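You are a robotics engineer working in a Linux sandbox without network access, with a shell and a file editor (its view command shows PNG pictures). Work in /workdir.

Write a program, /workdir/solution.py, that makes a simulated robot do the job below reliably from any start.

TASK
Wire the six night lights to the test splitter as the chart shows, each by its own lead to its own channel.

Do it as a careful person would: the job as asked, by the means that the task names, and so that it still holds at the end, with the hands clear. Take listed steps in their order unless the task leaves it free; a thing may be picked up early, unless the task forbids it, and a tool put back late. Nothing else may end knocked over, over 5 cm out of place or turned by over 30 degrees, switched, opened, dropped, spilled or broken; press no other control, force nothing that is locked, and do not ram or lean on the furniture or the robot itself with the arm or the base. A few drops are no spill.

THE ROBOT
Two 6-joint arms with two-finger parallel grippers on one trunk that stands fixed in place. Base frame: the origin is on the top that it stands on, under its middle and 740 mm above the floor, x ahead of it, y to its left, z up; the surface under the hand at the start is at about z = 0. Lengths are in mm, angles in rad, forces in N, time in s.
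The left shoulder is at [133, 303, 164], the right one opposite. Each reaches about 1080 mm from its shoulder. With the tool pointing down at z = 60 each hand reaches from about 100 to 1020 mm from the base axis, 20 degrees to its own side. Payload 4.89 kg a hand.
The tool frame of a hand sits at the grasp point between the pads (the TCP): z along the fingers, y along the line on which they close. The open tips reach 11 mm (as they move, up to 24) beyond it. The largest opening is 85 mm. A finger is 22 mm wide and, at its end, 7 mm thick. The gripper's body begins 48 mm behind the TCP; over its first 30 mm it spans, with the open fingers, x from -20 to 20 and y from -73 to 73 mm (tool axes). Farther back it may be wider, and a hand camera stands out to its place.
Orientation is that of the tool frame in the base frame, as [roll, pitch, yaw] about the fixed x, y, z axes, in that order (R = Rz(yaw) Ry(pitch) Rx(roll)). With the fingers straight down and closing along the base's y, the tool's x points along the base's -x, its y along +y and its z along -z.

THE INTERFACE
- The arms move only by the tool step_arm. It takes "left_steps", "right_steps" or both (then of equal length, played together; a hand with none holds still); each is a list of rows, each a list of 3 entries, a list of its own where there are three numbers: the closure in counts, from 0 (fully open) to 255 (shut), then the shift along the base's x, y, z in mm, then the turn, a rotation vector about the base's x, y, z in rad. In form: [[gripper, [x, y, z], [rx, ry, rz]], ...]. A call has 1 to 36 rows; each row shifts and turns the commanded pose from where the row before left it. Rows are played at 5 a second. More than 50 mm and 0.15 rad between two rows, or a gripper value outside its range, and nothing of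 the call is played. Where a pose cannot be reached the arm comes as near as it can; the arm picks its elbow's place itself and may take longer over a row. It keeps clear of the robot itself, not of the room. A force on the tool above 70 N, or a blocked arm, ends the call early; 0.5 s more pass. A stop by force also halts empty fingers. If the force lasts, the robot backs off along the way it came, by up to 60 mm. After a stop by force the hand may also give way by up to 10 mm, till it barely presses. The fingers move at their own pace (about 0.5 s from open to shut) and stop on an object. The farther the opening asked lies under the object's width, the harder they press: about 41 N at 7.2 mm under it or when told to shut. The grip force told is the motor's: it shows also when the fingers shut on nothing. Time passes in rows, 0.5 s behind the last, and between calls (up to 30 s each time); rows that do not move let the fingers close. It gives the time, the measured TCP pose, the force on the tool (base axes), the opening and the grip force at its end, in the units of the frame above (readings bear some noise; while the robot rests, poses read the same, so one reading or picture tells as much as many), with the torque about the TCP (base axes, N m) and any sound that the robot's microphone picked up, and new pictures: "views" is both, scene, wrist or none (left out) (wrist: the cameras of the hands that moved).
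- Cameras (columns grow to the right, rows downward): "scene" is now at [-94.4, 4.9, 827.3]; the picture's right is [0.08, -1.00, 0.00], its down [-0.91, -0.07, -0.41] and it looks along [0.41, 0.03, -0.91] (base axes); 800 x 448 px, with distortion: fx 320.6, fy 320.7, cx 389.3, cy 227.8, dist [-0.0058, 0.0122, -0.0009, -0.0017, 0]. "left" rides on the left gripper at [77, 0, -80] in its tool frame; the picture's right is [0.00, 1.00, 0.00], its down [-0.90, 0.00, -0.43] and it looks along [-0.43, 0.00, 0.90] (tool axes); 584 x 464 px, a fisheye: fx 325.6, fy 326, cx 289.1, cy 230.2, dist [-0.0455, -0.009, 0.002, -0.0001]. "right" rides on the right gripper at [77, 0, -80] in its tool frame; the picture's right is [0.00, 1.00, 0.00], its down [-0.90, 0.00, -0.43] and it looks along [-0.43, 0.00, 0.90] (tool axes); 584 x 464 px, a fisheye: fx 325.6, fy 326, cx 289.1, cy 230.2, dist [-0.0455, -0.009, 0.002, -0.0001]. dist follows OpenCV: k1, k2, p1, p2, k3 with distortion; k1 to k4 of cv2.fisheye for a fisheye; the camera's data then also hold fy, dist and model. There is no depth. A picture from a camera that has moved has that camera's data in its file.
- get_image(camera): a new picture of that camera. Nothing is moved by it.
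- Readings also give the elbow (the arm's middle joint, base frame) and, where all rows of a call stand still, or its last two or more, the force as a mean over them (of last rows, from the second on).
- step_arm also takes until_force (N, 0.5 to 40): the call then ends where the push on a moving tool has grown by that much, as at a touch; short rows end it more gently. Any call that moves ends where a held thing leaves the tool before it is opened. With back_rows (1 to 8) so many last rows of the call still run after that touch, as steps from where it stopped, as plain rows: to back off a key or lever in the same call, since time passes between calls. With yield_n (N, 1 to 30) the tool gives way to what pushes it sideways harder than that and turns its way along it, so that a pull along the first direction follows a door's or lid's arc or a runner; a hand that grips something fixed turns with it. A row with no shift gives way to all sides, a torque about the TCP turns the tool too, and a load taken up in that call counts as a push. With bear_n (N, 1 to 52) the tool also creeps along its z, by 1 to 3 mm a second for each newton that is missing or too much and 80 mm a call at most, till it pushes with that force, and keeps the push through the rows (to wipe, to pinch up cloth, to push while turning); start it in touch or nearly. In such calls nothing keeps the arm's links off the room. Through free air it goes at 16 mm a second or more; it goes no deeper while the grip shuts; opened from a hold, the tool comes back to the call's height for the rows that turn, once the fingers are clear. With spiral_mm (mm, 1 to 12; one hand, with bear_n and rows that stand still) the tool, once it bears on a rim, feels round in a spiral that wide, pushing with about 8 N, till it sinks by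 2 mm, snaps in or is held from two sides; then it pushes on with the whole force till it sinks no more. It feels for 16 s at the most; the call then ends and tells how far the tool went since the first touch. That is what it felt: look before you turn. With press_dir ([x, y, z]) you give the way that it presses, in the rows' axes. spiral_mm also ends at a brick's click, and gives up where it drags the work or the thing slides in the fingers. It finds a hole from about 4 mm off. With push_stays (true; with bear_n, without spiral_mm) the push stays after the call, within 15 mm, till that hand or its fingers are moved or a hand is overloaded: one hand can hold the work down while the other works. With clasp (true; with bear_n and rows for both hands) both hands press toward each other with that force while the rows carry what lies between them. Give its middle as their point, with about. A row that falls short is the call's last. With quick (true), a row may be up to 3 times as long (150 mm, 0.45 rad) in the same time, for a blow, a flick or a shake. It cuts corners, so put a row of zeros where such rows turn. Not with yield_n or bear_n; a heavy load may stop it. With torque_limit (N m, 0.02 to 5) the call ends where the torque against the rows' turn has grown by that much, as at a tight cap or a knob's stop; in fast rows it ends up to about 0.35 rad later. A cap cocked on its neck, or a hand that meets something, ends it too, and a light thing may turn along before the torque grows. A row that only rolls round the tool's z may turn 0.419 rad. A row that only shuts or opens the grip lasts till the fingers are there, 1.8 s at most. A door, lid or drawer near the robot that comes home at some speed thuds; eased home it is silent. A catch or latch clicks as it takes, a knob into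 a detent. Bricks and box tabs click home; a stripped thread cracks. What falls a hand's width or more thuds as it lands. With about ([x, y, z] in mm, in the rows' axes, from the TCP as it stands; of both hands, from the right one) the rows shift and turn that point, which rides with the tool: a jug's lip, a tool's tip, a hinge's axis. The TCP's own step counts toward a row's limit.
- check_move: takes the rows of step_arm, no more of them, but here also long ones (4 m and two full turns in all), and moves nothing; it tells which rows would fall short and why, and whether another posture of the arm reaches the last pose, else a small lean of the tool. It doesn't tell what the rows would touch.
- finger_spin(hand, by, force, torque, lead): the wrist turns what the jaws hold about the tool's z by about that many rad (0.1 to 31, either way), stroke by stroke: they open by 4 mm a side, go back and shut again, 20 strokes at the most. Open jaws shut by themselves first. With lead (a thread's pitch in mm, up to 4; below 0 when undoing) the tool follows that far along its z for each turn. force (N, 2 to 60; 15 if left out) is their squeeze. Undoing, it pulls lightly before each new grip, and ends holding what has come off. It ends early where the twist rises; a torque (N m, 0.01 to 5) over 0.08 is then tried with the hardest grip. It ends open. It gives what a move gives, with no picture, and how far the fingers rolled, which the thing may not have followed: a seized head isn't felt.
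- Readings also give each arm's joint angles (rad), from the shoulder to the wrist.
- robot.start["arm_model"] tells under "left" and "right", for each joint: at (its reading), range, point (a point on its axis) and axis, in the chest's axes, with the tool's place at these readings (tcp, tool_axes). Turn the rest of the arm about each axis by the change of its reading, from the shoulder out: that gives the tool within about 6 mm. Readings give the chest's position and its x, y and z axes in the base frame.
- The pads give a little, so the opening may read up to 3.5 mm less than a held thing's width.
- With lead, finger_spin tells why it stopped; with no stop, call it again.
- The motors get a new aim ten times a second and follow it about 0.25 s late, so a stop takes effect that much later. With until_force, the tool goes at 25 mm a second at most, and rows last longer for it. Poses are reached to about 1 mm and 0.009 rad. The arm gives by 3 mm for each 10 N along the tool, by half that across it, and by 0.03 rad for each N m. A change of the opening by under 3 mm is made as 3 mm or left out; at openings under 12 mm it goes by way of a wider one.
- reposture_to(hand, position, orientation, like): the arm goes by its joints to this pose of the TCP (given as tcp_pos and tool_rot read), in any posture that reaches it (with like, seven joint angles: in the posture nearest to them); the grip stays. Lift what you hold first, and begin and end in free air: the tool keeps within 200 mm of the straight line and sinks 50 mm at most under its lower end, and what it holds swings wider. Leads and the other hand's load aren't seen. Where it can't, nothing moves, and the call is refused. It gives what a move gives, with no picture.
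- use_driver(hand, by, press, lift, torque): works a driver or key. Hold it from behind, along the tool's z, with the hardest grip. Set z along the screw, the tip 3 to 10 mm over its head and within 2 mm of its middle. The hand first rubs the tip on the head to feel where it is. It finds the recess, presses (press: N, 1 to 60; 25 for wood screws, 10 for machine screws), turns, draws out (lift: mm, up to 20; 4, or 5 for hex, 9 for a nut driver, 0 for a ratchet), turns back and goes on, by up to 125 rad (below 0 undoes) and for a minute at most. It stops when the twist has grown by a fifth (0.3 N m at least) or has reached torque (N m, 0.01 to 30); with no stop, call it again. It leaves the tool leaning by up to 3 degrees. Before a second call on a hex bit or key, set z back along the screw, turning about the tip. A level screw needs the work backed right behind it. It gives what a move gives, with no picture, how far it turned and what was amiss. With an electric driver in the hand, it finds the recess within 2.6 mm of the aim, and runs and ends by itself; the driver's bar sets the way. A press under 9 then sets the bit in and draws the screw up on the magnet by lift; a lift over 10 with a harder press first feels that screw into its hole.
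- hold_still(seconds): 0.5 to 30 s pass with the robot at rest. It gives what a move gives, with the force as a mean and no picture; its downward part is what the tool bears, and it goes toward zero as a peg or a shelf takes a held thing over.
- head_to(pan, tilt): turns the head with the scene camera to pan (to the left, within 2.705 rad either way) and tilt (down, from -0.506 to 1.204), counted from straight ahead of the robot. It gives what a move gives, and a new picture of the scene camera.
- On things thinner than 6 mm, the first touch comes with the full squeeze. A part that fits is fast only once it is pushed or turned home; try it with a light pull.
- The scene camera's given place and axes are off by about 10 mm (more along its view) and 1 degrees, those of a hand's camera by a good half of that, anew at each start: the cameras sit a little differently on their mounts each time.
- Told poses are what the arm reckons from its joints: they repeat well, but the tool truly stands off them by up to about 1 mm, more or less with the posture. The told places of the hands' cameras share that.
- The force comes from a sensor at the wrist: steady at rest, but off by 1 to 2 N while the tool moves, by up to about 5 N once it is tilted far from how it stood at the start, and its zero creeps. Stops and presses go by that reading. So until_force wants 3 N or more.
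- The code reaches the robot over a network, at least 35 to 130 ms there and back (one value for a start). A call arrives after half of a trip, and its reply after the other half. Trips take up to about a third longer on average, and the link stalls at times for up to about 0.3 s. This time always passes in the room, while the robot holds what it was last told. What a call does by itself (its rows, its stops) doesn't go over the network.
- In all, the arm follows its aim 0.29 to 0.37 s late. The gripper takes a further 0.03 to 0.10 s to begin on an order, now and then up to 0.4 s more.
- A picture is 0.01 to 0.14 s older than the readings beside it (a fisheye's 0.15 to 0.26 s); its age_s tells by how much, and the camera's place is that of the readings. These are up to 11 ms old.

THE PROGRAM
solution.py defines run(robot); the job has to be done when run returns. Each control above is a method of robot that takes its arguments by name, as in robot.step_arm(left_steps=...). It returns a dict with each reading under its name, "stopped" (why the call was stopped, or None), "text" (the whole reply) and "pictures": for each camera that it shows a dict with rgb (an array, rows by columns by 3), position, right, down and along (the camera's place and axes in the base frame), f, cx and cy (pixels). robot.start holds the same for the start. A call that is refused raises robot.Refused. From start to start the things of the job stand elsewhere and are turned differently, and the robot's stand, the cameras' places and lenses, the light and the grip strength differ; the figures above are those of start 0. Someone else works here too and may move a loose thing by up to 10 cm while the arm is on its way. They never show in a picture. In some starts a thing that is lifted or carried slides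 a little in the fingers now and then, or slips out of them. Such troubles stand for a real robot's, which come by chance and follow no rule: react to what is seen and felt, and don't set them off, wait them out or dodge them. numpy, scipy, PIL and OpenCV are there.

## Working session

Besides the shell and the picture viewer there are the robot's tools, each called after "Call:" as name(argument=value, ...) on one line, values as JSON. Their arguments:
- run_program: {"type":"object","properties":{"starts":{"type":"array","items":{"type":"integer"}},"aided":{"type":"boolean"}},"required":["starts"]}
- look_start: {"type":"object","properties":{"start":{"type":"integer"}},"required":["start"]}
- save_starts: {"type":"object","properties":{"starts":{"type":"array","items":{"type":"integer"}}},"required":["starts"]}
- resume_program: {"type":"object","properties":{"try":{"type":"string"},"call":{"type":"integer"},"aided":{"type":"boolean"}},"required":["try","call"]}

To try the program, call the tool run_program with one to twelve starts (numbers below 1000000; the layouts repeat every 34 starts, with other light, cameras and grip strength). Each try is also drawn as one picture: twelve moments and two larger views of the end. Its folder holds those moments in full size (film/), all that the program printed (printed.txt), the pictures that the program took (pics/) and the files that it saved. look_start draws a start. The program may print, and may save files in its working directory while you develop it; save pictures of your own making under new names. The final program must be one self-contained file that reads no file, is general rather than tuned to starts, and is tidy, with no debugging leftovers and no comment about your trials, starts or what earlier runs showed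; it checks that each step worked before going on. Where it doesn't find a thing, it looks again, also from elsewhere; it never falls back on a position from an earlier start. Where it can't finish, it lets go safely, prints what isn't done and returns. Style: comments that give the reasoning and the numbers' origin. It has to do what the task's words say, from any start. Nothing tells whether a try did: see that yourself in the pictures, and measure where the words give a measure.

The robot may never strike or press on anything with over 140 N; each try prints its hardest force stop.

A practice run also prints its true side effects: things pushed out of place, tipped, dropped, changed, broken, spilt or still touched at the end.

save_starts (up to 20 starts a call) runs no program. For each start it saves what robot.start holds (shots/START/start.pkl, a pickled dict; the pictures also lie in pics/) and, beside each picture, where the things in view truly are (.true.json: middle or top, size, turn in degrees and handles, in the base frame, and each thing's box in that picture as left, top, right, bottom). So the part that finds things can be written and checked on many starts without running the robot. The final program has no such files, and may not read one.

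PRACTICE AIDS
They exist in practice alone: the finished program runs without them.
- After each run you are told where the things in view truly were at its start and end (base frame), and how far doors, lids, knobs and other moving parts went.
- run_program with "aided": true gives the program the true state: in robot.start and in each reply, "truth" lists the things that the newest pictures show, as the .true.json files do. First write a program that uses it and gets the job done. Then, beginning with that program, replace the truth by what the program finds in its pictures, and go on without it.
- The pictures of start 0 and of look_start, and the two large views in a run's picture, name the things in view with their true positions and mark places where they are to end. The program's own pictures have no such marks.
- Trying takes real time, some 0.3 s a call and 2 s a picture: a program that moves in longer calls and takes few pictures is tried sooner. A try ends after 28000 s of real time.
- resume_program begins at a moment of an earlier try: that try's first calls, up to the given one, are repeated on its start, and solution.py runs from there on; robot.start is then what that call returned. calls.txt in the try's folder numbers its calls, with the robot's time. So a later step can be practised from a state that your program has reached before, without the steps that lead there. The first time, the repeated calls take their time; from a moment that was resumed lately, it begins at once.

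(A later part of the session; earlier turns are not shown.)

```bash
cd /workdir && ls -la . src tools runs && wc -l src/*.py && cat tools/build.sh && cat src/a_head.py
```

```text
.:
total 96
drwxr-xr-x  9 agent agent  4096 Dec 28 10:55 .
drwxr-xr-x 22 root  root   4096 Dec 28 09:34 ..
drwxr-xr-x  2 agent agent  4096 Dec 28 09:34 pics
drwxr-xr-x 14 agent agent  4096 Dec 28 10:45 runs
drwxr-xr-x 36 agent agent  4096 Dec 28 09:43 shots
-rw-r--r--  1 agent agent 57644 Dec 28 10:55 solution.py
drwxr-xr-x  2 agent agent  4096 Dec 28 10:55 src
drwxr-xr-x  3 agent agent  4096 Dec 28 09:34 start0
drwxr-xr-x  2 agent agent  4096 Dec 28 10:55 tools
drwxr-xr-x  2 agent agent  4096 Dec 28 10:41 v

runs:
total 56
drwxr-xr-x 14 agent agent 4096 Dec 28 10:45 .
drwxr-xr-x  9 agent agent 4096 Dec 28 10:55 ..
drwxr-xr-x  4 agent agent 4096 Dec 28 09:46 003_start0
drwxr-xr-x  4 agent agent 4096 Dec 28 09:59 004_start0
drwxr-xr-x  4 agent agent 4096 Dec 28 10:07 005_start0
drwxr-xr-x  4 agent agent 4096 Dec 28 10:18 006_start0
drwxr-xr-x  4 agent agent 4096 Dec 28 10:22 007_start0
drwxr-xr-x  4 agent agent 4096 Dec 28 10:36 008_start13
drwxr-xr-x  4 agent agent 4096 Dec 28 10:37 008_start16
drwxr-xr-x  4 agent agent 4096 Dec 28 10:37 008_start2
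drwxr-xr-x  4 agent agent 4096 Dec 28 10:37 008_start26
drwxr-xr-x  4 agent agent 4096 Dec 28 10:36 008_start5
drwxr-xr-x  4 agent agent 4096 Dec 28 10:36 008_start7
drwxr-xr-x  4 agent agent 4096 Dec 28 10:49 009_start0

src:
total 80
drwxr-xr-x 2 agent agent  4096 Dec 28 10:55 .
drwxr-xr-x 9 agent agent  4096 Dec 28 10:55 ..
-rw-r--r-- 1 agent agent  5105 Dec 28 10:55 a_head.py
-rw-r--r-- 1 agent agent  1793 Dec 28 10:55 b_rail.py
-rw-r--r-- 1 agent agent  3273 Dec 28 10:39 c_mount.py
-rw-r--r-- 1 agent agent  3420 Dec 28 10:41 d_sockets.py
-rw-r--r-- 1 agent agent  2742 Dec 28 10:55 e_chart.py
-rw-r--r-- 1 agent agent  9836 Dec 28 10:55 f_mat.py
-rw-r--r-- 1 agent agent  7964 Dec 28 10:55 m_arm.py
-rw-r--r-- 1 agent agent  6861 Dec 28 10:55 n_holds.py
-rw-r--r-- 1 agent agent 11889 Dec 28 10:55 p_job.py
-rw-r--r-- 1 agent agent  4761 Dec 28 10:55 z_dev.py

tools:
total 36
drwxr-xr-x 2 agent agent 4096 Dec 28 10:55 .
drwxr-xr-x 9 agent agent 4096 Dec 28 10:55 ..
-rw-r--r-- 1 agent agent 2429 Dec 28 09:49 ba.py
-rwxr-xr-x 1 agent agent  248 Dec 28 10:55 build.sh
-rw-r--r-- 1 agent agent 1839 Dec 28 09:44 cam.py
-rw-r--r-- 1 agent agent 1885 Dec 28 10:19 head.py
-rw-r--r-- 1 agent agent 1802 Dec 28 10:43 lib.py
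-rw-r--r-- 1 agent agent  621 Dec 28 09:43 mont.py
-rw-r--r-- 1 agent agent 1222 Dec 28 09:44 tab.py
  121 src/a_head.py
   29 src/b_rail.py
   57 src/c_mount.py
   65 src/d_sockets.py
   44 src/e_chart.py
  159 src/f_mat.py
  154 src/m_arm.py
  117 src/n_holds.py
  256 src/p_job.py
   73 src/z_dev.py
 1075 total
#!/bin/bash
cd /workdir
if [ "$1" = final ]; then cat src/[a-y]_*.py > solution.py; else cat src/[a-z]_*.py > solution.py; fi
python3 -m py_compile solution.py && (python3 -m pyflakes solution.py 2>/dev/null; wc -l solution.py); rm -rf __pycache__
"""Wire six night lights to the test splitter as the chart shows.

The head camera finds the rail with the splitter and reads the chart.  Then, over and over:
look at the leads, choose a plug, take it from above, carry it to its socket and push it in
till it snaps.  A plug that can't be taken where it lies is first towed clear by its own cord.

Lengths are in mm, forces in N and angles in rad, in the base frame unless said otherwise.
The sizes of the rail, the plugs and the fingers were measured in hand-camera pictures.
"""
import collections
import itertools

import cv2
import numpy as np
from scipy import ndimage
from scipy.optimize import least_squares, linear_sum_assignment
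from scipy.spatial.transform import Rotation

# The rail, in its own frame: u runs to the left from the splitter's middle and d from the
# sockets' common front face toward the robot.
PORT_U = 31.0 * (2.5 - np.arange(6))             # channels 1 to 6
LIGHT_U = np.array([338.0, 245.0, 152.0, -152.0, -245.0, -338.0])
SOCKET_U, SOCKET_Z = np.concatenate([PORT_U, LIGHT_U]), 33.0
RAIL_HALF, RAIL_TOP = 382.0, 57.0                # the splitter is the rail's highest block
FIGURE_D, FIGURE_TOP = -36.0, 130.0              # the lights' flat figures stand behind the face

# A plug, along its axis from the middle of its body.
BODY_HALF, TIP_END, SLEEVE_END = 13.5, 22.5, -23.5
PLUG_WIDTH = {"flat": 17.0, "round": 12.0}
PLUG_HEIGHT = {"flat": 11.0, "round": 12.0}
CORD_RADIUS, CORD_LENGTH = 2.0, 385.0

# The fingers.  Nearly shut, their tips reach farthest beyond the TCP.
FINGER_HALF, FINGER_THICK, FINGER_REACH, FULL_OPENING = 11.0, 7.0, 23.7, 85.0

UP = np.array([0.0, 0.0, 1.0])


def heading(yaw):
    return np.array([np.cos(yaw), np.sin(yaw), 0.0])


def beside(yaw):
    return np.array([-np.sin(yaw), np.cos(yaw), 0.0])


def wrap(angle):
    return (angle + np.pi) % (2 * np.pi) - np.pi


def norm(vectors):
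    return np.linalg.norm(vectors, axis=-1)


def sample(image, pixels):
    """Bilinear values of a float image at an array of (column, row) pairs."""
    pixels = np.asarray(pixels, np.float32)
    flat = pixels.reshape(-1, 2)
    grid = np.resize(flat, (len(flat) // 1024 + 1, 1024, 2))     # remap wants sides under 32767
    values = cv2.remap(image, grid[..., 0], grid[..., 1], cv2.INTER_LINEAR)
    return values.reshape(-1, *image.shape[2:])[:len(flat)].reshape(pixels.shape[:-1] + image.shape[2:])


class View:
    """A picture with its camera; mount is the correction (shift, turn) in the camera's axes."""

    def __init__(self, picture, mount=np.zeros(6)):
        self.picture = picture
        self.rgb = np.asarray(picture["rgb"], np.float32)
        told = np.column_stack([picture[key] for key in ("right", "down", "along")])
        self.position = np.asarray(picture["position"], float) + told @ mount[:3]
        self.axes = told @ Rotation.from_rotvec(mount[3:]).as_matrix()
        self.focus = np.array([picture["f"], picture.get("fy", picture["f"])])
        self.centre = np.array([picture["cx"], picture["cy"]])
        self.dist = np.asarray(picture.get("dist", np.zeros(5)), float)
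        self.fisheye = picture.get("model") == "fisheye"

    def project(self, points):
        x, y, z = np.moveaxis((np.asarray(points, float) - self.position) @ self.axes, -1, 0)
        k = self.dist
        if self.fisheye:
            radius = np.maximum(np.hypot(x, y), 1e-9)
            angle = np.minimum(np.arctan2(radius, z), 1.5)       # the lens formula folds back beyond
            square = angle * angle
            scale = angle * (1 + square * (k[0] + square * (k[1] + square * (k[2] + square * k[3])))) / radius
            x, y = x * scale, y * scale
        else:
            x, y = x / np.maximum(z, 1.0), y / np.maximum(z, 1.0)
            square = x * x + y * y
            scale = 1 + square * (k[0] + square * (k[1] + square * k[4]))
            x, y = (x * scale + 2 * k[2] * x * y + k[3] * (square + 2 * x * x),
                    y * scale + 2 * k[3] * x * y + k[2] * (square + 2 * y * y))
        return np.stack([x, y], -1) * self.focus + self.centre

    def colours(self, points):
        return sample(self.rgb, self.project(points))

    def slide_to_height(self, points, z):
        """Where the lines of sight through these points reach the height z."""
        rays = np.asarray(points, float) - self.position
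        return self.position + rays * ((z - self.position[2]) / rays[..., 2:])


class Rail:
    """The rail's place: the middle of the splitter's front foot, and the way into the sockets."""

    def __init__(self, x, y, yaw):
        self.origin, self.yaw = np.array([x, y, 0.0]), yaw

    def point(self, u, d, z):
        u, d, z = (np.asarray(value, float)[..., None] for value in (u, d, z))
        return self.origin + u * beside(self.yaw) - d * heading(self.yaw) + z * UP

    def local(self, points):
        offset = np.asarray(points, float) - self.origin
        return offset @ beside(self.yaw), -offset @ heading(self.yaw)

    def moved(self, u, d, turn=0.0):
        return Rail(*self.point(u, d, 0)[:2], self.yaw + turn)
```

```bash
cd /workdir && cat src/m_arm.py src/n_holds.py
```

```text
ROW_SHIFT, ROW_TURN, MAX_ROWS = 48.0, 0.14, 36   # just under what one call of step_arm takes
SETTLE_ROWS = 2           # a hand picture is 0.2 s old, and the arm 0.3 s late
# From the arm model: the wrist is 242 mm behind the TCP and runs 134 mm beside the plane of two
# links that reach 817 mm together, and 100 mm beyond their end.
WRIST_BACK, WRIST_OFFSET, LINKS, WRIST_BEYOND, SHOULDER_Z = 242.0, 134.0, 817.0, 100.0, 164.0
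KEEP_OFF_BASE = 290.0     # check_move has the wrist meet the shoulder from about 260 mm inward
PARK_RADIUS, PARK_Z = 450.0, 380.0               # the fingers then pass over the 300 mm high charts
PARK_AZIMUTH = {"left": np.radians(140), "right": np.radians(-60)}


class Setback(Exception):
    """A step didn't go as planned."""


def tool_axes(yaw, tilt):
    """Fingers down and the camera behind a plug that points along yaw; tilt leans the hand back."""
    return Rotation.from_euler("yz", [np.pi - tilt, yaw])


def pose(point, yaw, tilt=0.0):
    return np.array([*point, yaw, tilt])


def at_height(target, z):
    return pose([*target[:2], z], *target[3:])


class Arm:
    def __init__(self, robot, hand):
        self.robot, self.hand = robot, hand
        self.base = np.array([*robot.start["arm_model"][hand]["point"][0][:2], 0.0])
        self.grip, self.parked, self.heard = 0, False, []
        self.mount, self.mount_fit, self.finger_pictures = np.zeros(6), 0.0, [robot.start["pictures"][hand]]
        self.read(robot.start)

    def read(self, reply):
        self.reply = reply
        self.point = np.array(reply[self.hand + "_tcp_pos"], float)
        self.axes = Rotation.from_euler("xyz", reply[self.hand + "_tool_rot"])
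        self.force = np.array(reply[self.hand + "_ft_force"], float)
        self.width = reply[self.hand + "_width"]
        self.heard += [sound for sound in ("snap", "pop") if sound in str(reply.get("heard"))]

    def view(self):
        """The last picture.  Those with open fingers also serve to find the camera's seat."""
        picture = self.reply["pictures"][self.hand]
        if self.mount_fit < 0.85 and self.width > FULL_OPENING - 1:
            self.finger_pictures.append(picture)
            self.mount, self.mount_fit = find_mount(self.finger_pictures, self.point, self.axes)
        return View(picture, self.mount)

    def finger_tips(self):
        return self.point + self.axes.apply([[FINGER_HALF, side * FULL_OPENING / 2, 11] for side in (1, -1)])

    def swing(self, point):
        """The azimuth of the arm's links when the tool is at this point."""
        x, y = point[:2] - self.base[:2]
        return np.arctan2(y, x) + np.sign(self.base[1]) * np.arcsin(min(WRIST_OFFSET / np.hypot(x, y), 1))

    def unwind(self, target):
        """The same pose, with the yaw that lies within the wrist's half turn either way."""
        swing = self.swing(target)
        return pose(target[:3], swing + wrap(target[3] - swing), target[4])

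    def pose(self):
        ahead = self.axes.apply([-1, 0, 0])
        return self.unwind(pose(self.point, np.arctan2(ahead[1], ahead[0]), np.arcsin(ahead[2])))

    def may_reach(self, target, margin=0.0):
        """A quick guess from the arm's build, which also holds while it is parked."""
        wrist = target[:3] + WRIST_BACK * (np.cos(target[4]) * UP - np.sin(target[4]) * heading(target[3]))
        radius = norm(wrist[:2] - self.base[:2])
        stretch = np.hypot(np.sqrt(max(radius ** 2 - WRIST_OFFSET ** 2, 0)) - WRIST_BEYOND, wrist[2] - SHOULDER_Z)
        other_base = min(norm(point[:2] - self.base[:2] * [1, -1]) for point in (wrist, target))
        return radius > KEEP_OFF_BASE - 30 + margin and stretch < LINKS - 5 - margin and other_base > 120 + 2 * margin

    def can_reach(self, *targets):
        rows = self.rows(self.path(targets, 4 * ROW_SHIFT, 5 * ROW_TURN))
        return "fall short" not in self.robot.check_move(**{self.hand + "_steps": rows[:MAX_ROWS]})["text"]

    def path(self, targets, step, turn=ROW_TURN):
        """Poses a row apart, on straight lines that bend only to keep off the arm's own base."""
        poses = [self.pose()]
        for target in map(self.unwind, targets):
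            line = np.linspace(poses[-1], target, 200)
            outward = line[:, :2] - self.base[:2]
            radius = norm(outward)
            least = np.minimum(KEEP_OFF_BASE, np.linspace(radius[0], radius[-1], 200))
            if norm(outward[-1] - outward[0]) > ROW_SHIFT:
                line[:, :2] = self.base[:2] + outward * np.maximum(least / radius, 1)[:, None]
            change = np.diff(line, axis=0)
            cost = np.maximum(norm(change[:, :3]) / step, norm(change[:, 3:]) / turn) + 1e-9
            cost = np.concatenate([[0], np.cumsum(cost)])
            marks = np.linspace(0, cost[-1], int(cost[-1]) + 2)[1:]
            poses.extend(np.column_stack([np.interp(marks, cost, column) for column in line.T]))
        return poses[1:]

    def rows(self, poses):
        """Rows from the measured pose.  Every move here ends unloaded, so that is the commanded one too."""
        points = np.array([self.point] + [target[:3] for target in poses])
        axes = [self.axes] + [tool_axes(*target[3:]) for target in poses]
        return [[self.grip, shift.tolist(), (after * before.inv()).as_rotvec().tolist()]
                for shift, before, after in zip(np.diff(points, axis=0), axes, axes[1:])]

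    def play(self, rows, look=False, **options):
        self.read(self.robot.step_arm(**{self.hand + "_steps": rows}, views="wrist" if look else "none", **options))

    def move(self, *targets, step=ROW_SHIFT, look=False):
        """Go through the targets in free air."""
        poses = self.path(targets, step)
        rows = self.rows(poses + poses[-1:] * SETTLE_ROWS * look)
        for first in range(0, len(rows), MAX_ROWS):
            self.play(rows[first:first + MAX_ROWS], look and first + MAX_ROWS >= len(rows))
            if self.reply["stopped"]:
                raise Setback(f"the {self.hand} arm was stopped: {self.reply['stopped']}")
        if norm(self.point - targets[-1][:3]) > 8:
            raise Setback(f"the {self.hand} arm fell short of its aim")

    def feel(self, target, force, step, **options):
        """Go toward the target till the push has grown by force; True if it has."""
        self.play(self.rows(self.path([target], step))[:MAX_ROWS], until_force=force, **options)
        return bool(self.reply["stopped"])

    def set_opening(self, opening):
        """The opening that the fingers take during the next move."""
        self.grip = int(round(255 * (1 - opening / FULL_OPENING)))

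    def work_fingers(self, opening, look=False):
        self.set_opening(opening)
        self.play([[self.grip, [0, 0, 0], [0, 0, 0]]] * 2, look)

    def around(self, azimuth):
        """Poses at parking height on a circle about the arm's base, from here to that azimuth."""
        x, y = self.point[:2] - self.base[:2]
        start = np.arctan2(y, x)
        points = [self.base + PARK_RADIUS * heading(angle) + PARK_Z * UP
                  for angle in np.linspace(start, azimuth, int(abs(azimuth - start) / 0.6) + 2)[1:]]
        return [pose(point, self.swing(point)) for point in points]

    def park(self):
        """Out of the other arm's way and the head's view."""
        if not self.parked:
            outward = (self.point - self.base) * [1, 1, 0]
            # A stretched arm has to draw in as it rises, a folded one to open out.
            point = self.base + outward * np.clip(norm(outward), KEEP_OFF_BASE, 720) / norm(outward) + PARK_Z * UP
            self.move(pose(point, self.pose()[3]), *self.around(PARK_AZIMUTH[self.hand]))
            self.parked = True

    def way_to(self, target):
        """The poses that lead to a target over the table, also from parking."""
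        x, y = target[:2] - self.base[:2]
        return (self.around(np.arctan2(y, x))[:-1] if self.parked else []) + [target]


HOVER_Z, CARRY_Z = 110.0, 90.0                   # the hand's wide parts then clear the figures
SEATED_LENGTH = 2 * BODY_HALF + 10               # what stands out of a socket, with the sleeve
# Pads 2.5 mm behind a plug's middle stay 5 mm off the face when it is home.  The other places,
# and the narrower gap, are for getting round a cord.
GRIP_SHIFTS, GRIP_GAPS = (-2.5, -6.0, -9.0, -0.5), (4.0, 2.5)
TILTS = np.radians([0, 12, 24, -12, -24])


def hand_outline(opening):
    """Points on the underside of the fingers, their links, the gripper's body and the camera."""
    half, points = opening / 2, []
    reach = FINGER_REACH if opening < 40 else 11
    for x, y, z in ((11, half + 7, reach), (11, half + 13, reach - 14), (11, half + 18, reach - 37),
                    (19.5, half + 14, reach - 39), (13.5, half + 32, reach - 45), (20, 73, -48), (45, 45, -80)):
        points += [[across * x, side * y, z] for across in (-1, 0, 1) for side in (-1, -0.5, 0.5, 1)]
    return np.array(points + [[x, y, -62] for x in (55, 100) for y in (-25, 0, 25)])


def is_clear(rail, seated, target, opening):
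    """Whether the hand in this pose keeps 3 mm off the rail and all that stands on and by it."""
    points = target[:3] + tool_axes(*target[3:]).apply(hand_outline(opening))
    u, d = rail.local(points)
    heights = [np.where(d < 5, 17, -9),                                        # the rail's board
               np.where(d < 3, np.where(np.abs(u) < 103, RAIL_TOP, 49), -9),   # splitter, lights' bases
               np.where((d < FIGURE_D + 10) & (np.abs(u) > 100), FIGURE_TOP, -9),
               np.where(d < CHART_D + 10, 1.7 * (CHART_D + 20 - d), -9),
               np.where(u < -RAIL_HALF - 10, 70, -9)]                          # someone else's work
    heights += [np.where((np.abs(u - SOCKET_U[socket]) < 12) & (d < SEATED_LENGTH + 15), SOCKET_Z + 6, -9)
                for socket in seated]
    return bool(np.all(points[:, 2] > np.max(heights, axis=0) + 3))


class Hold:
    """A way to take a lead: by a plug's body or by its cord, at a point that lies along yaw."""

    def __init__(self, arm, plug, point, yaw, tilt, width, opening):
        self.arm, self.plug, self.point, self.width, self.opening = arm, plug, point, width, opening
        self.by_cord, self.direct, self.cost = width == 2 * CORD_RADIUS, False, 0.0
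        # The pads' lowest corner ends 1.8 mm over the table; for a cord, on it.
        z = (-1.0 if self.by_cord else 1.8) + FINGER_REACH * np.cos(tilt) + 9 * abs(np.sin(tilt))
        self.pose = pose(point + (z - point[2]) * (UP - np.tan(tilt) * heading(yaw)), yaw, tilt)
        # A leaning hand looks from along its fingers, so that the plug stays in the picture's middle.
        self.hover = pose(self.pose[:3] + (HOVER_Z - z) * (UP - np.tan(tilt) * heading(yaw)), yaw, tilt)

    def socket_pose(self, rail, socket, gap):
        """Roughly where the hand is when the plug's tip is gap before the socket."""
        return pose(rail.point(SOCKET_U[socket], gap + TIP_END + 2.5 + 20 * np.tan(self.pose[4]),
                               self.pose[2] + SOCKET_Z - PLUG_Z), rail.yaw, self.pose[4])


def find_holds(arms, mat, seated, plug, socket):
    """Every way to take this plug that has room for the hand, with a cost.

    Cheapest is a direct hold, with which the plug can go straight into its socket.  The others
    only serve to lay it somewhere better.
    """
    width = PLUG_WIDTH[plug.kind]
    spots = [(plug.centre + shift * heading(plug.yaw), plug.yaw, width, width + 2 * gap, 0.4 * rank + 0.3 * (4 - gap))
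             for rank, shift in enumerate(GRIP_SHIFTS) for gap in GRIP_GAPS]
    spots += [(point, yaw, 2 * CORD_RADIUS, 14.0, 20 + 0.3 * rank) for rank, (point, yaw) in enumerate(mat.cord(plug))]
    holds = []
    for point, yaw, width, opening, cost in spots:
        # A fingertip may graze a cord, but not come down on its whole 4 mm width.
        covered = mat.in_the_way(point, yaw, width, opening)
        if covered > 12:
            continue
        for turn, tilt, arm in itertools.product((0, np.pi), TILTS, arms):
            hold = Hold(arm, plug, point, yaw + turn, tilt, width, opening)
            if not (arm.may_reach(hold.pose) and arm.may_reach(hold.hover)
                    and is_clear(mat.rail, seated, hold.pose, opening)
                    and is_clear(mat.rail, seated, hold.hover, FULL_OPENING)):
                continue
            hold.direct = (not hold.by_cord and turn == 0 and tilt >= 0
                           and all(arm.may_reach(hold.socket_pose(mat.rail, socket, gap)) for gap in (30, -15)))
            hold.cost = (cost + 0.1 * covered + 10 * (not hold.direct) + 5 * abs(tilt) + 2 * arm.parked
                         + 0.2 * turn)
            holds.append(hold)
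    return holds


def better_places(arms, mat, seated, hold, anchor):
    """Shifts that lay a held lead's plug in the open and within reach, the best first.

    anchor is the socket that holds the lead's other end, or None.
    """
    room = ndimage.distance_transform_edt((mat.clutter < 0.5) & mat.known).astype(np.float32)
    plug, choices = hold.plug, []
    for x, y in itertools.product(range(-180, 181, 15), repeat=2):
        shift = np.array([x, y, 0.0])
        place, target = plug.centre + shift, hold.pose + [x, y, 0, 0, 0]
        u, d = mat.rail.local(place)
        if not (norm(shift) > 35 and 70 < d < 300 and abs(u) < RAIL_HALF - 40 and hold.arm.may_reach(target, 10)
                and is_clear(mat.rail, seated, target, hold.opening + 20)):
            continue
        # A cord pulls, but it pushes only close behind the sleeve.
        pull = hold.point - plug.centre
        if norm(pull) > 50 and shift @ pull < 0.5 * norm(shift) * norm(pull):
            continue
        if anchor is not None and norm(target[:3] - mat.rail.point(SOCKET_U[anchor], SEATED_LENGTH, 0)) > (
                CORD_LENGTH - 60 - norm(pull)):
            continue
        upright = pose(place + 20 * UP, plug.yaw)
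        choices.append((norm(shift) / 60 - min(sample(room, cells(mat.rail, place)), 36) / 6
                        + 4 * (not arms[0].may_reach(upright, 25)) + 4 * (not any(arm.may_reach(upright, 35) for arm in arms))
                        + 3 * (not is_clear(mat.rail, seated, upright, 70)), shift))
    return [shift for _, shift in sorted(choices, key=lambda choice: choice[0])]


def loop_line(rail, sockets):
    """About where a lead lies once both ends are in: half an ellipse of the cord's length."""
    ends = SOCKET_U[list(sockets)]
    half = max(np.ptp(ends) / 2, 45)              # the stiff cord bends no tighter
    depth = np.sqrt(2 * (CORD_LENGTH / np.pi) ** 2 - half ** 2)
    angles = np.linspace(0, np.pi, 40)
    return rail.point(ends.mean() + half * np.cos(angles), SEATED_LENGTH + depth * np.sin(angles), PLUG_Z)
```

```bash
cd /workdir && cat src/p_job.py src/z_dev.py
```

```text
KINDS = ("flat", "round")  # the flat plug goes first: a round one may roll over without harm
PLUG_SCORE = 0.55          # plugs score 0.7 to 0.9, crossing cords up to 0.45
STAGE_GAP, TRAVEL = 18.0, TIP_END - BODY_HALF    # from 18 mm off, the socket shows past the held plug
MAX_TRIES = 45


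class Job:
    def __init__(self, robot):
        self.robot = robot
        self.arms = [Arm(robot, "left"), Arm(robot, "right")]
        self.rail, self.chart = None, {}
        self.seated, self.last_seen, self.tries = set(), {}, collections.Counter()

    def socket(self, colour, kind):
        return self.chart[colour][KINDS.index(kind)]

    def loose(self, colour):
        return [kind for kind in KINDS if self.socket(colour, kind) not in self.seated]

    def unfinished(self):
        return [colour for colour in self.chart if self.loose(colour)]

    def look_from(self, arm, target):
        """Take this arm's open hand to a pose, the other arm parked, for a picture; None if it can't go."""
        for other in self.arms:
            if other is not arm:
                other.park()
        way = arm.way_to(target)
        if not arm.can_reach(*way):
            return None
        arm.set_opening(FULL_OPENING)
        arm.parked = False
        arm.move(*way, look=True)
        return arm.view()

    def get_bearings(self):
        """Read the chart and find the rail with the head, then measure the rail with a hand."""
        for arm in self.arms:
            arm.park()
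        for pan, tilt in ((0.45, 1.05), (0.0, 1.05), (0.8, 0.95), (-0.4, 1.05)):
            view = View(self.robot.head_to(pan=pan, tilt=tilt)["pictures"]["scene"])
            rough = find_rail(view)
            self.chart = self.chart or read_chart(view, rough) or {}
            if not self.chart:
                continue
            # Leaning back, the hand sees the sockets past its fingertips from well before the face.
            for u, arm in itertools.product((0, -90, -180, 120), self.arms[::-1]):
                target = pose(rough.point(u, 70, 115), rough.yaw, np.radians(20))
                close = arm.may_reach(target, 10) and self.look_from(arm, target)
                self.rail = close and fit_rail(close, rough)
                if self.rail:
                    return
        raise Setback("the rail and its chart weren't found")

    def find_plugs(self, mat, colour):
        """The loose plugs of one lead that this mat shows."""
        found = {}
        for plug in mat.plugs(colour, [socket for socket in self.chart[colour] if socket in self.seated]):
            if plug.score > PLUG_SCORE and plug.kind in self.loose(colour):
                found.setdefault(plug.kind, plug)
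        self.last_seen.update({(colour, kind): plug for kind, plug in found.items()})
        return list(found.values())

    def overviews(self, near):
        """Mats from high over the table, from near this u outward; each adds to the one before."""
        stations = [(abs(u - near) + 500 * arm.parked + 2 * (d - 100), arm,
                     pose(self.rail.point(u, d, 280), self.rail.yaw, np.radians(-15)))
                    for u, d in ((-200, 100), (-70, 100), (70, 100), (220, 100), (-150, 220), (150, 220))
                    for arm in self.arms]
        mat = None
        for _, arm, target in sorted(stations, key=lambda station: station[0]):
            view = arm.may_reach(target) and self.look_from(arm, target)
            if view:
                mat = Mat(view, self.rail, arm.finger_tips(), mat)
                yield mat

    def survey(self):
        """See all leads once, so that their order can be chosen."""
        for mat in itertools.islice(self.overviews(-70), 3):
            for colour in self.chart:
                if any((colour, kind) not in self.last_seen for kind in KINDS):
                    self.find_plugs(mat, colour)
            if len(self.last_seen) == 2 * len(self.chart):
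                return

    def next_lead(self):
        """A half done lead first; else the one whose loop will cover least, and that others would cover most."""
        todo = self.unfinished()

        def covers(colour, other):
            line = loop_line(self.rail, self.chart[colour])
            return sum(np.exp(-(norm(line - plug.centre).min() / 40) ** 2)
                       for (name, kind), plug in self.last_seen.items() if name == other and kind in self.loose(other))

        def cost(colour):
            return (sum(covers(colour, other) - covers(other, colour) for other in todo if other != colour)
                    + 10 * len(self.loose(colour)) + 30 * (self.tries[colour] // 7))

        return min(todo, key=cost)

    def locate(self, colour):
        """A fresh mat that shows a loose plug of this lead, and these plugs."""
        known = [self.last_seen[colour, kind] for kind in self.loose(colour) if (colour, kind) in self.last_seen]
        for mat in self.overviews(self.rail.local(known[0].centre)[0] if known else 200):
            plugs = self.find_plugs(mat, colour)
            if plugs:
                return mat, plugs
        raise Setback(f"no loose {colour} plug was seen")

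    def choose_hold(self, mat, plugs):
        """The cheapest hold that its arm really reaches."""
        holds = []
        for plug in plugs:
            for hold in find_holds(self.arms, mat, self.seated, plug, self.socket(plug.colour, plug.kind)):
                hold.cost += 3 * KINDS.index(plug.kind) - 0.5 * self.is_over(hold)
                holds.append(hold)
        for hold in sorted(holds, key=lambda hold: hold.cost)[:40]:
            arm, socket = hold.arm, self.socket(hold.plug.colour, hold.plug.kind)
            for other in self.arms:
                if other is not arm:
                    other.park()
            onward = [at_height(hold.pose, CARRY_Z), at_height(hold.socket_pose(self.rail, socket, 30), CARRY_Z),
                      hold.socket_pose(self.rail, socket, -15)] if hold.direct else []
            if arm.can_reach(*arm.way_to(hold.hover), hold.pose, *onward):
                return hold
        raise Setback(f"no hold on the {plugs[0].colour} lead is in reach")

    @staticmethod
    def is_over(hold):
        here = hold.arm.pose()
        return norm(here[:3] - hold.hover[:3]) < 25 and abs(wrap(here[3] - hold.hover[3])) < 0.4

    def advance(self, colour):
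        """One step on this lead: put a plug in, or lay it where that can be done."""
        mat, plugs = self.locate(colour)
        # Someone may move the lead meanwhile, so a hold counts only once seen from right over it.
        for _ in range(5):
            hold = self.choose_hold(mat, plugs)
            if self.is_over(hold):
                break
            view = self.look_from(hold.arm, hold.hover)
            mat = view and Mat(view, self.rail, hold.arm.finger_tips(), mat)
            plugs = mat and self.find_plugs(mat, colour)
            if not plugs:
                raise Setback(f"the {colour} lead isn't where it was")
        else:
            raise Setback(f"the {colour} lead looks different each time")
        if hold.direct:
            self.take(hold)
            self.plug_in(hold)
        else:
            self.relay(hold, mat)

    def take(self, hold):
        arm = hold.arm
        arm.set_opening(hold.opening)
        arm.move(at_height(hold.pose, HOVER_Z - 30), at_height(hold.pose, hold.pose[2] + 14), step=25)
        arm.feel(hold.pose, 6, 4)
        if arm.point[2] > hold.pose[2] + 3:
            raise Setback("a finger came down on something")
        arm.work_fingers(0, look=True)
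        if abs(arm.width - hold.width) > 2:
            raise Setback(f"the fingers hold {arm.width} mm, not {hold.width}")

    def relay(self, hold, mat):
        """Take a lead and lay its plug down in a better place."""
        arm = hold.arm
        anchor = next((socket for socket in self.chart[hold.plug.colour] if socket in self.seated), None)
        for shift in better_places(self.arms, mat, self.seated, hold, anchor)[:10]:
            target = hold.pose + [*shift, 0, 0]
            # A low tow draws the plug out from under a cord instead of lifting that too.
            low = hold.by_cord and all(is_clear(self.rail, self.seated, step, hold.opening + 10)
                                       for step in np.linspace(hold.pose, target, 12)[2:])
            height = hold.pose[2] + 18 if low else CARRY_Z
            way = [at_height(hold.pose, height), at_height(target, height), at_height(target, target[2] + 14)]
            if arm.can_reach(*way, target):
                break
        else:
            raise Setback("there is no better place for the plug")
        self.take(hold)
        arm.move(*way, step=20)
        hold.plug.centre = hold.plug.centre + shift
        self.set_down(arm, target)

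    def set_down(self, arm, target):
        arm.feel(target, 5, 4)
        self.let_go(arm)

    def let_go(self, arm):
        """Open by 3 mm a side, which the next plug in the splitter leaves room for, and rise."""
        if arm.grip == 255:
            arm.work_fingers(max(arm.width + 6, 12))
        if arm.point[2] < HOVER_Z - 5:
            arm.move(at_height(arm.pose(), HOVER_Z), step=30)

    def plug_in(self, hold):
        arm, plug, rail = hold.arm, hold.plug, self.rail
        socket, tilt, ahead = self.socket(plug.colour, plug.kind), hold.pose[4], heading(rail.yaw)
        # The tip in the tool frame.  Closing has put it midway between the pads.
        tip = arm.axes.inv().apply(plug.centre + TIP_END * heading(plug.yaw) + (PLUG_HEIGHT[plug.kind] / 2 - PLUG_Z) * UP
                                   - arm.point) * [1, 0, 1]

        def tip_at(point):
            return pose(point - tool_axes(rail.yaw, tilt).apply(tip), rail.yaw, tilt)

        def tip_from(point):
            return arm.point + arm.axes.apply(tip) - point

        mouth = rail.point(SOCKET_U[socket], 0, SOCKET_Z)
        stage = tip_at(mouth - STAGE_GAP * ahead)
        arm.move(at_height(hold.pose, CARRY_Z), at_height(tip_at(mouth - 30 * ahead), CARRY_Z), stage, step=35, look=True)
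        if abs(arm.width - hold.width) > 2:
            raise Setback("the plug left the fingers")
        seen = find_socket(arm.view(), rail, socket, 6)
        mouth = mouth if seen is None else seen
        arm.heard.clear()
        for side, up in ((0, 0), (0, 2), (0, -2), (1.2, 0), (-1.2, 0), (0, 4)):
            aim = mouth + side * beside(rail.yaw) + up * UP
            for _ in range(3):
                arm.move(tip_at(aim - 4 * ahead), step=10)
                miss = tip_from(aim)
                if abs(miss @ beside(rail.yaw)) < 0.3 and abs(miss[2]) < 0.5:
                    break
            for force in (12, 25, 40):
                arm.feel(arm.pose() + [*(30 * ahead), 0, 0], force, 1.5, yield_n=2)
                depth = tip_from(mouth) @ ahead
                if "snap" in arm.heard or depth < 3:
                    break
            if "snap" in arm.heard:
                self.seated.add(socket)
                self.let_go(arm)
                return
        arm.move(stage, at_height(stage, CARRY_Z), at_height(hold.pose, CARRY_Z), at_height(hold.pose, hold.pose[2] + 14), step=35)
        self.set_down(arm, hold.pose)
        raise Setback(f"the {plug.colour} {plug.kind} plug didn't go in")

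    def work(self):
        self.get_bearings()
        self.survey()
        for _ in range(MAX_TRIES):
            if not self.unfinished():
                break
            colour = self.next_lead()
            self.tries[colour] += 1
            try:
                self.advance(colour)
            except Setback as setback:
                print(f"Trying again: {setback}.")
                for arm in self.arms:
                    self.let_go(arm)


def run(robot):
    job = Job(robot)
    job.work()
    print("Not done:", job.unfinished())


# ---------------------------------------------------------------- development wrapper
import sys as _sys, time as _time, re as _re, pickle as _pickle, traceback as _tb, builtins as _bi
_log = open('log.txt', 'w'); _T = {}; _clock = [0.0]; _n = [0]
np.set_printoptions(precision=2, suppress=True, linewidth=220)
def _L(*a): _bi.print(*a, file=_log, flush=True)
def print(*a, **k): _L('PRINT', *a); _bi.print(f'{_clock[0]:.0f}s', *a, **k)
def _fmt(x):
    if isinstance(x, Hold): return f"<{x.arm.hand} {x.plug.colour} {x.plug.kind} {'direct' if x.direct else 'cord' if x.by_cord else 'move'} at {x.pose[:3].round(1)} yaw {np.degrees(x.pose[3]):.0f} tilt {np.degrees(x.pose[4]):.0f} open {x.opening} shift {(x.point-x.plug.centre)@heading(x.plug.yaw):.1f} cost {x.cost:.1f}>"
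    if isinstance(x, Plug):
        t = _T.get(f'{x.colour} {x.kind} plug'); e = ''
        if t:
            d = x.centre - t['centre']; y = np.radians(t['yaw'] - 90); e = f" err[{d@heading(y):.1f},{d@beside(y):.1f},{np.degrees(wrap(x.yaw-y)):.0f}] z{t['centre'][2]:.0f}"
        return f"<{x.colour} {x.kind} {x.centre[:2].round()} {np.degrees(x.yaw):.0f} s{x.score:.2f}{e}>"
    if isinstance(x, Rail): return f'Rail({x.origin[0]:.2f},{x.origin[1]:.2f},{x.yaw:.5f})'
    if isinstance(x, Arm): return x.hand
    if isinstance(x, (Mat, View, Job)): return ''
    if isinstance(x, (list, tuple)): return '[' + ' '.join(map(_fmt, x[:6])) + ']'
    if isinstance(x, float): return f'{x:.2f}'
    return str(x).replace('\n', '')[:200]
def _wrap(owner, name, args=True):
    f = owner[name] if isinstance(owner, dict) else getattr(owner, name)
    def g(*a, **k):
        r = f(*a, **k); _L(f'   = {name}', ' '.join(map(_fmt, a)) if args else '', '->', _fmt(r)); return r
    if isinstance(owner, dict): owner[name] = g
    else: setattr(owner, name, g)
for _f in ('find_plugs', 'choose_hold', 'next_lead'): _wrap(Job, _f, False)
for _f in ('find_rail', 'fit_rail', 'read_chart', 'find_mount'): _wrap(globals(), _f, False)
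class _Spy:
    def __init__(self, robot): self._r = robot; self.start = robot.start; self.Refused = robot.Refused
    def __getattr__(self, name):
        f = getattr(self._r, name)
        def g(**k):
            fr = _sys._getframe(1); names = []; loc = {}
            while fr and len(names) < 5:
                names.append(fr.f_code.co_name)
                for v in ('hold', 'mouth', 'tip', 'seen', 'socket'):
                    if v in fr.f_locals and v not in loc: loc[v] = fr.f_locals[v]
                fr = fr.f_back
            r = f(**k); _n[0] += 1; _clock[0] = r.get('clock', _clock[0])
            for t in r.get('truth') or []: _T[t['name']] = t
            who = '<'.join(n for n in names if n not in ('play', 'g', 'work', 'run', '_run', 'advance', '<genexpr>'))
            if name == 'check_move':
                if 'fall short' in r['text']: _L(f'#{_n[0]} check', who, _re.search(r'\(row.*?;', r['text'] + '(row ?;').group(0))
                return r
            h = 'left' if 'left_steps' in k else 'right'
            p = np.array(r[h + '_tcp_pos']); R = Rotation.from_euler('xyz', r[h + '_tool_rot'])
            s = f"#{_n[0]} {_clock[0]:.1f}s {who} {h[0]} {p} F{np.array(r[h+'_ft_force'])} w{r[h+'_width']}"
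            if 'until_force' in k: s += f" uf{k['until_force']}"
            if r.get('stopped'): s += ' STOP' + ('' if 'as much as was asked' in r['stopped'] else ' !!' + r['stopped'])
            if 'out of reach' in r['text']: s += ' !!REACH ' + _re.search('out of reach.*', r['text']).group(0)[40:]
            if r.get('heard'): s += f" HEARD {r['heard']}"
            if 'mouth' in loc and 'tip' in loc and loc['mouth'] is not None and norm(p - loc['mouth']) < 80:
                s += f" tip{p + R.apply(loc['tip']) - loc['mouth']} rot{np.degrees((R * tool_axes(0, loc['hold'].pose[4]).inv()).as_rotvec()).round(1)}"
            if r.get('pictures'):
                s += ' PIC'
                if 'hold' in loc and r[h + '_width'] < 30:
                    pl = loc['hold'].plug; t = next((t for t in r.get('truth') or [] if t['name'] == f'{pl.colour} {pl.kind} plug'), None)
                    if t: s += f" inhand{R.inv().apply(t['centre'] - p).round(1)} tilt{t['tilt']}"
            _L(s); return r
        return g
_fs = find_socket
def find_socket(view, rail, socket, reach):
    r = _fs(view, rail, socket, reach)
    if reach > 4:
        st = np.arange(-reach, reach, FACE_STEP)
        _L('   = find_socket', socket, None if r is None else (r - rail.point(SOCKET_U[socket], 0, SOCKET_Z))[:2], round(float(face_match(view, rail, SOCKET_U[socket] + st, SOCKET_Z + st, socket < 6).max()), 2))
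    return r
_run = run
def run(robot):
    try: _run(_Spy(robot))
    except Exception: _L(_tb.format_exc()); raise
```

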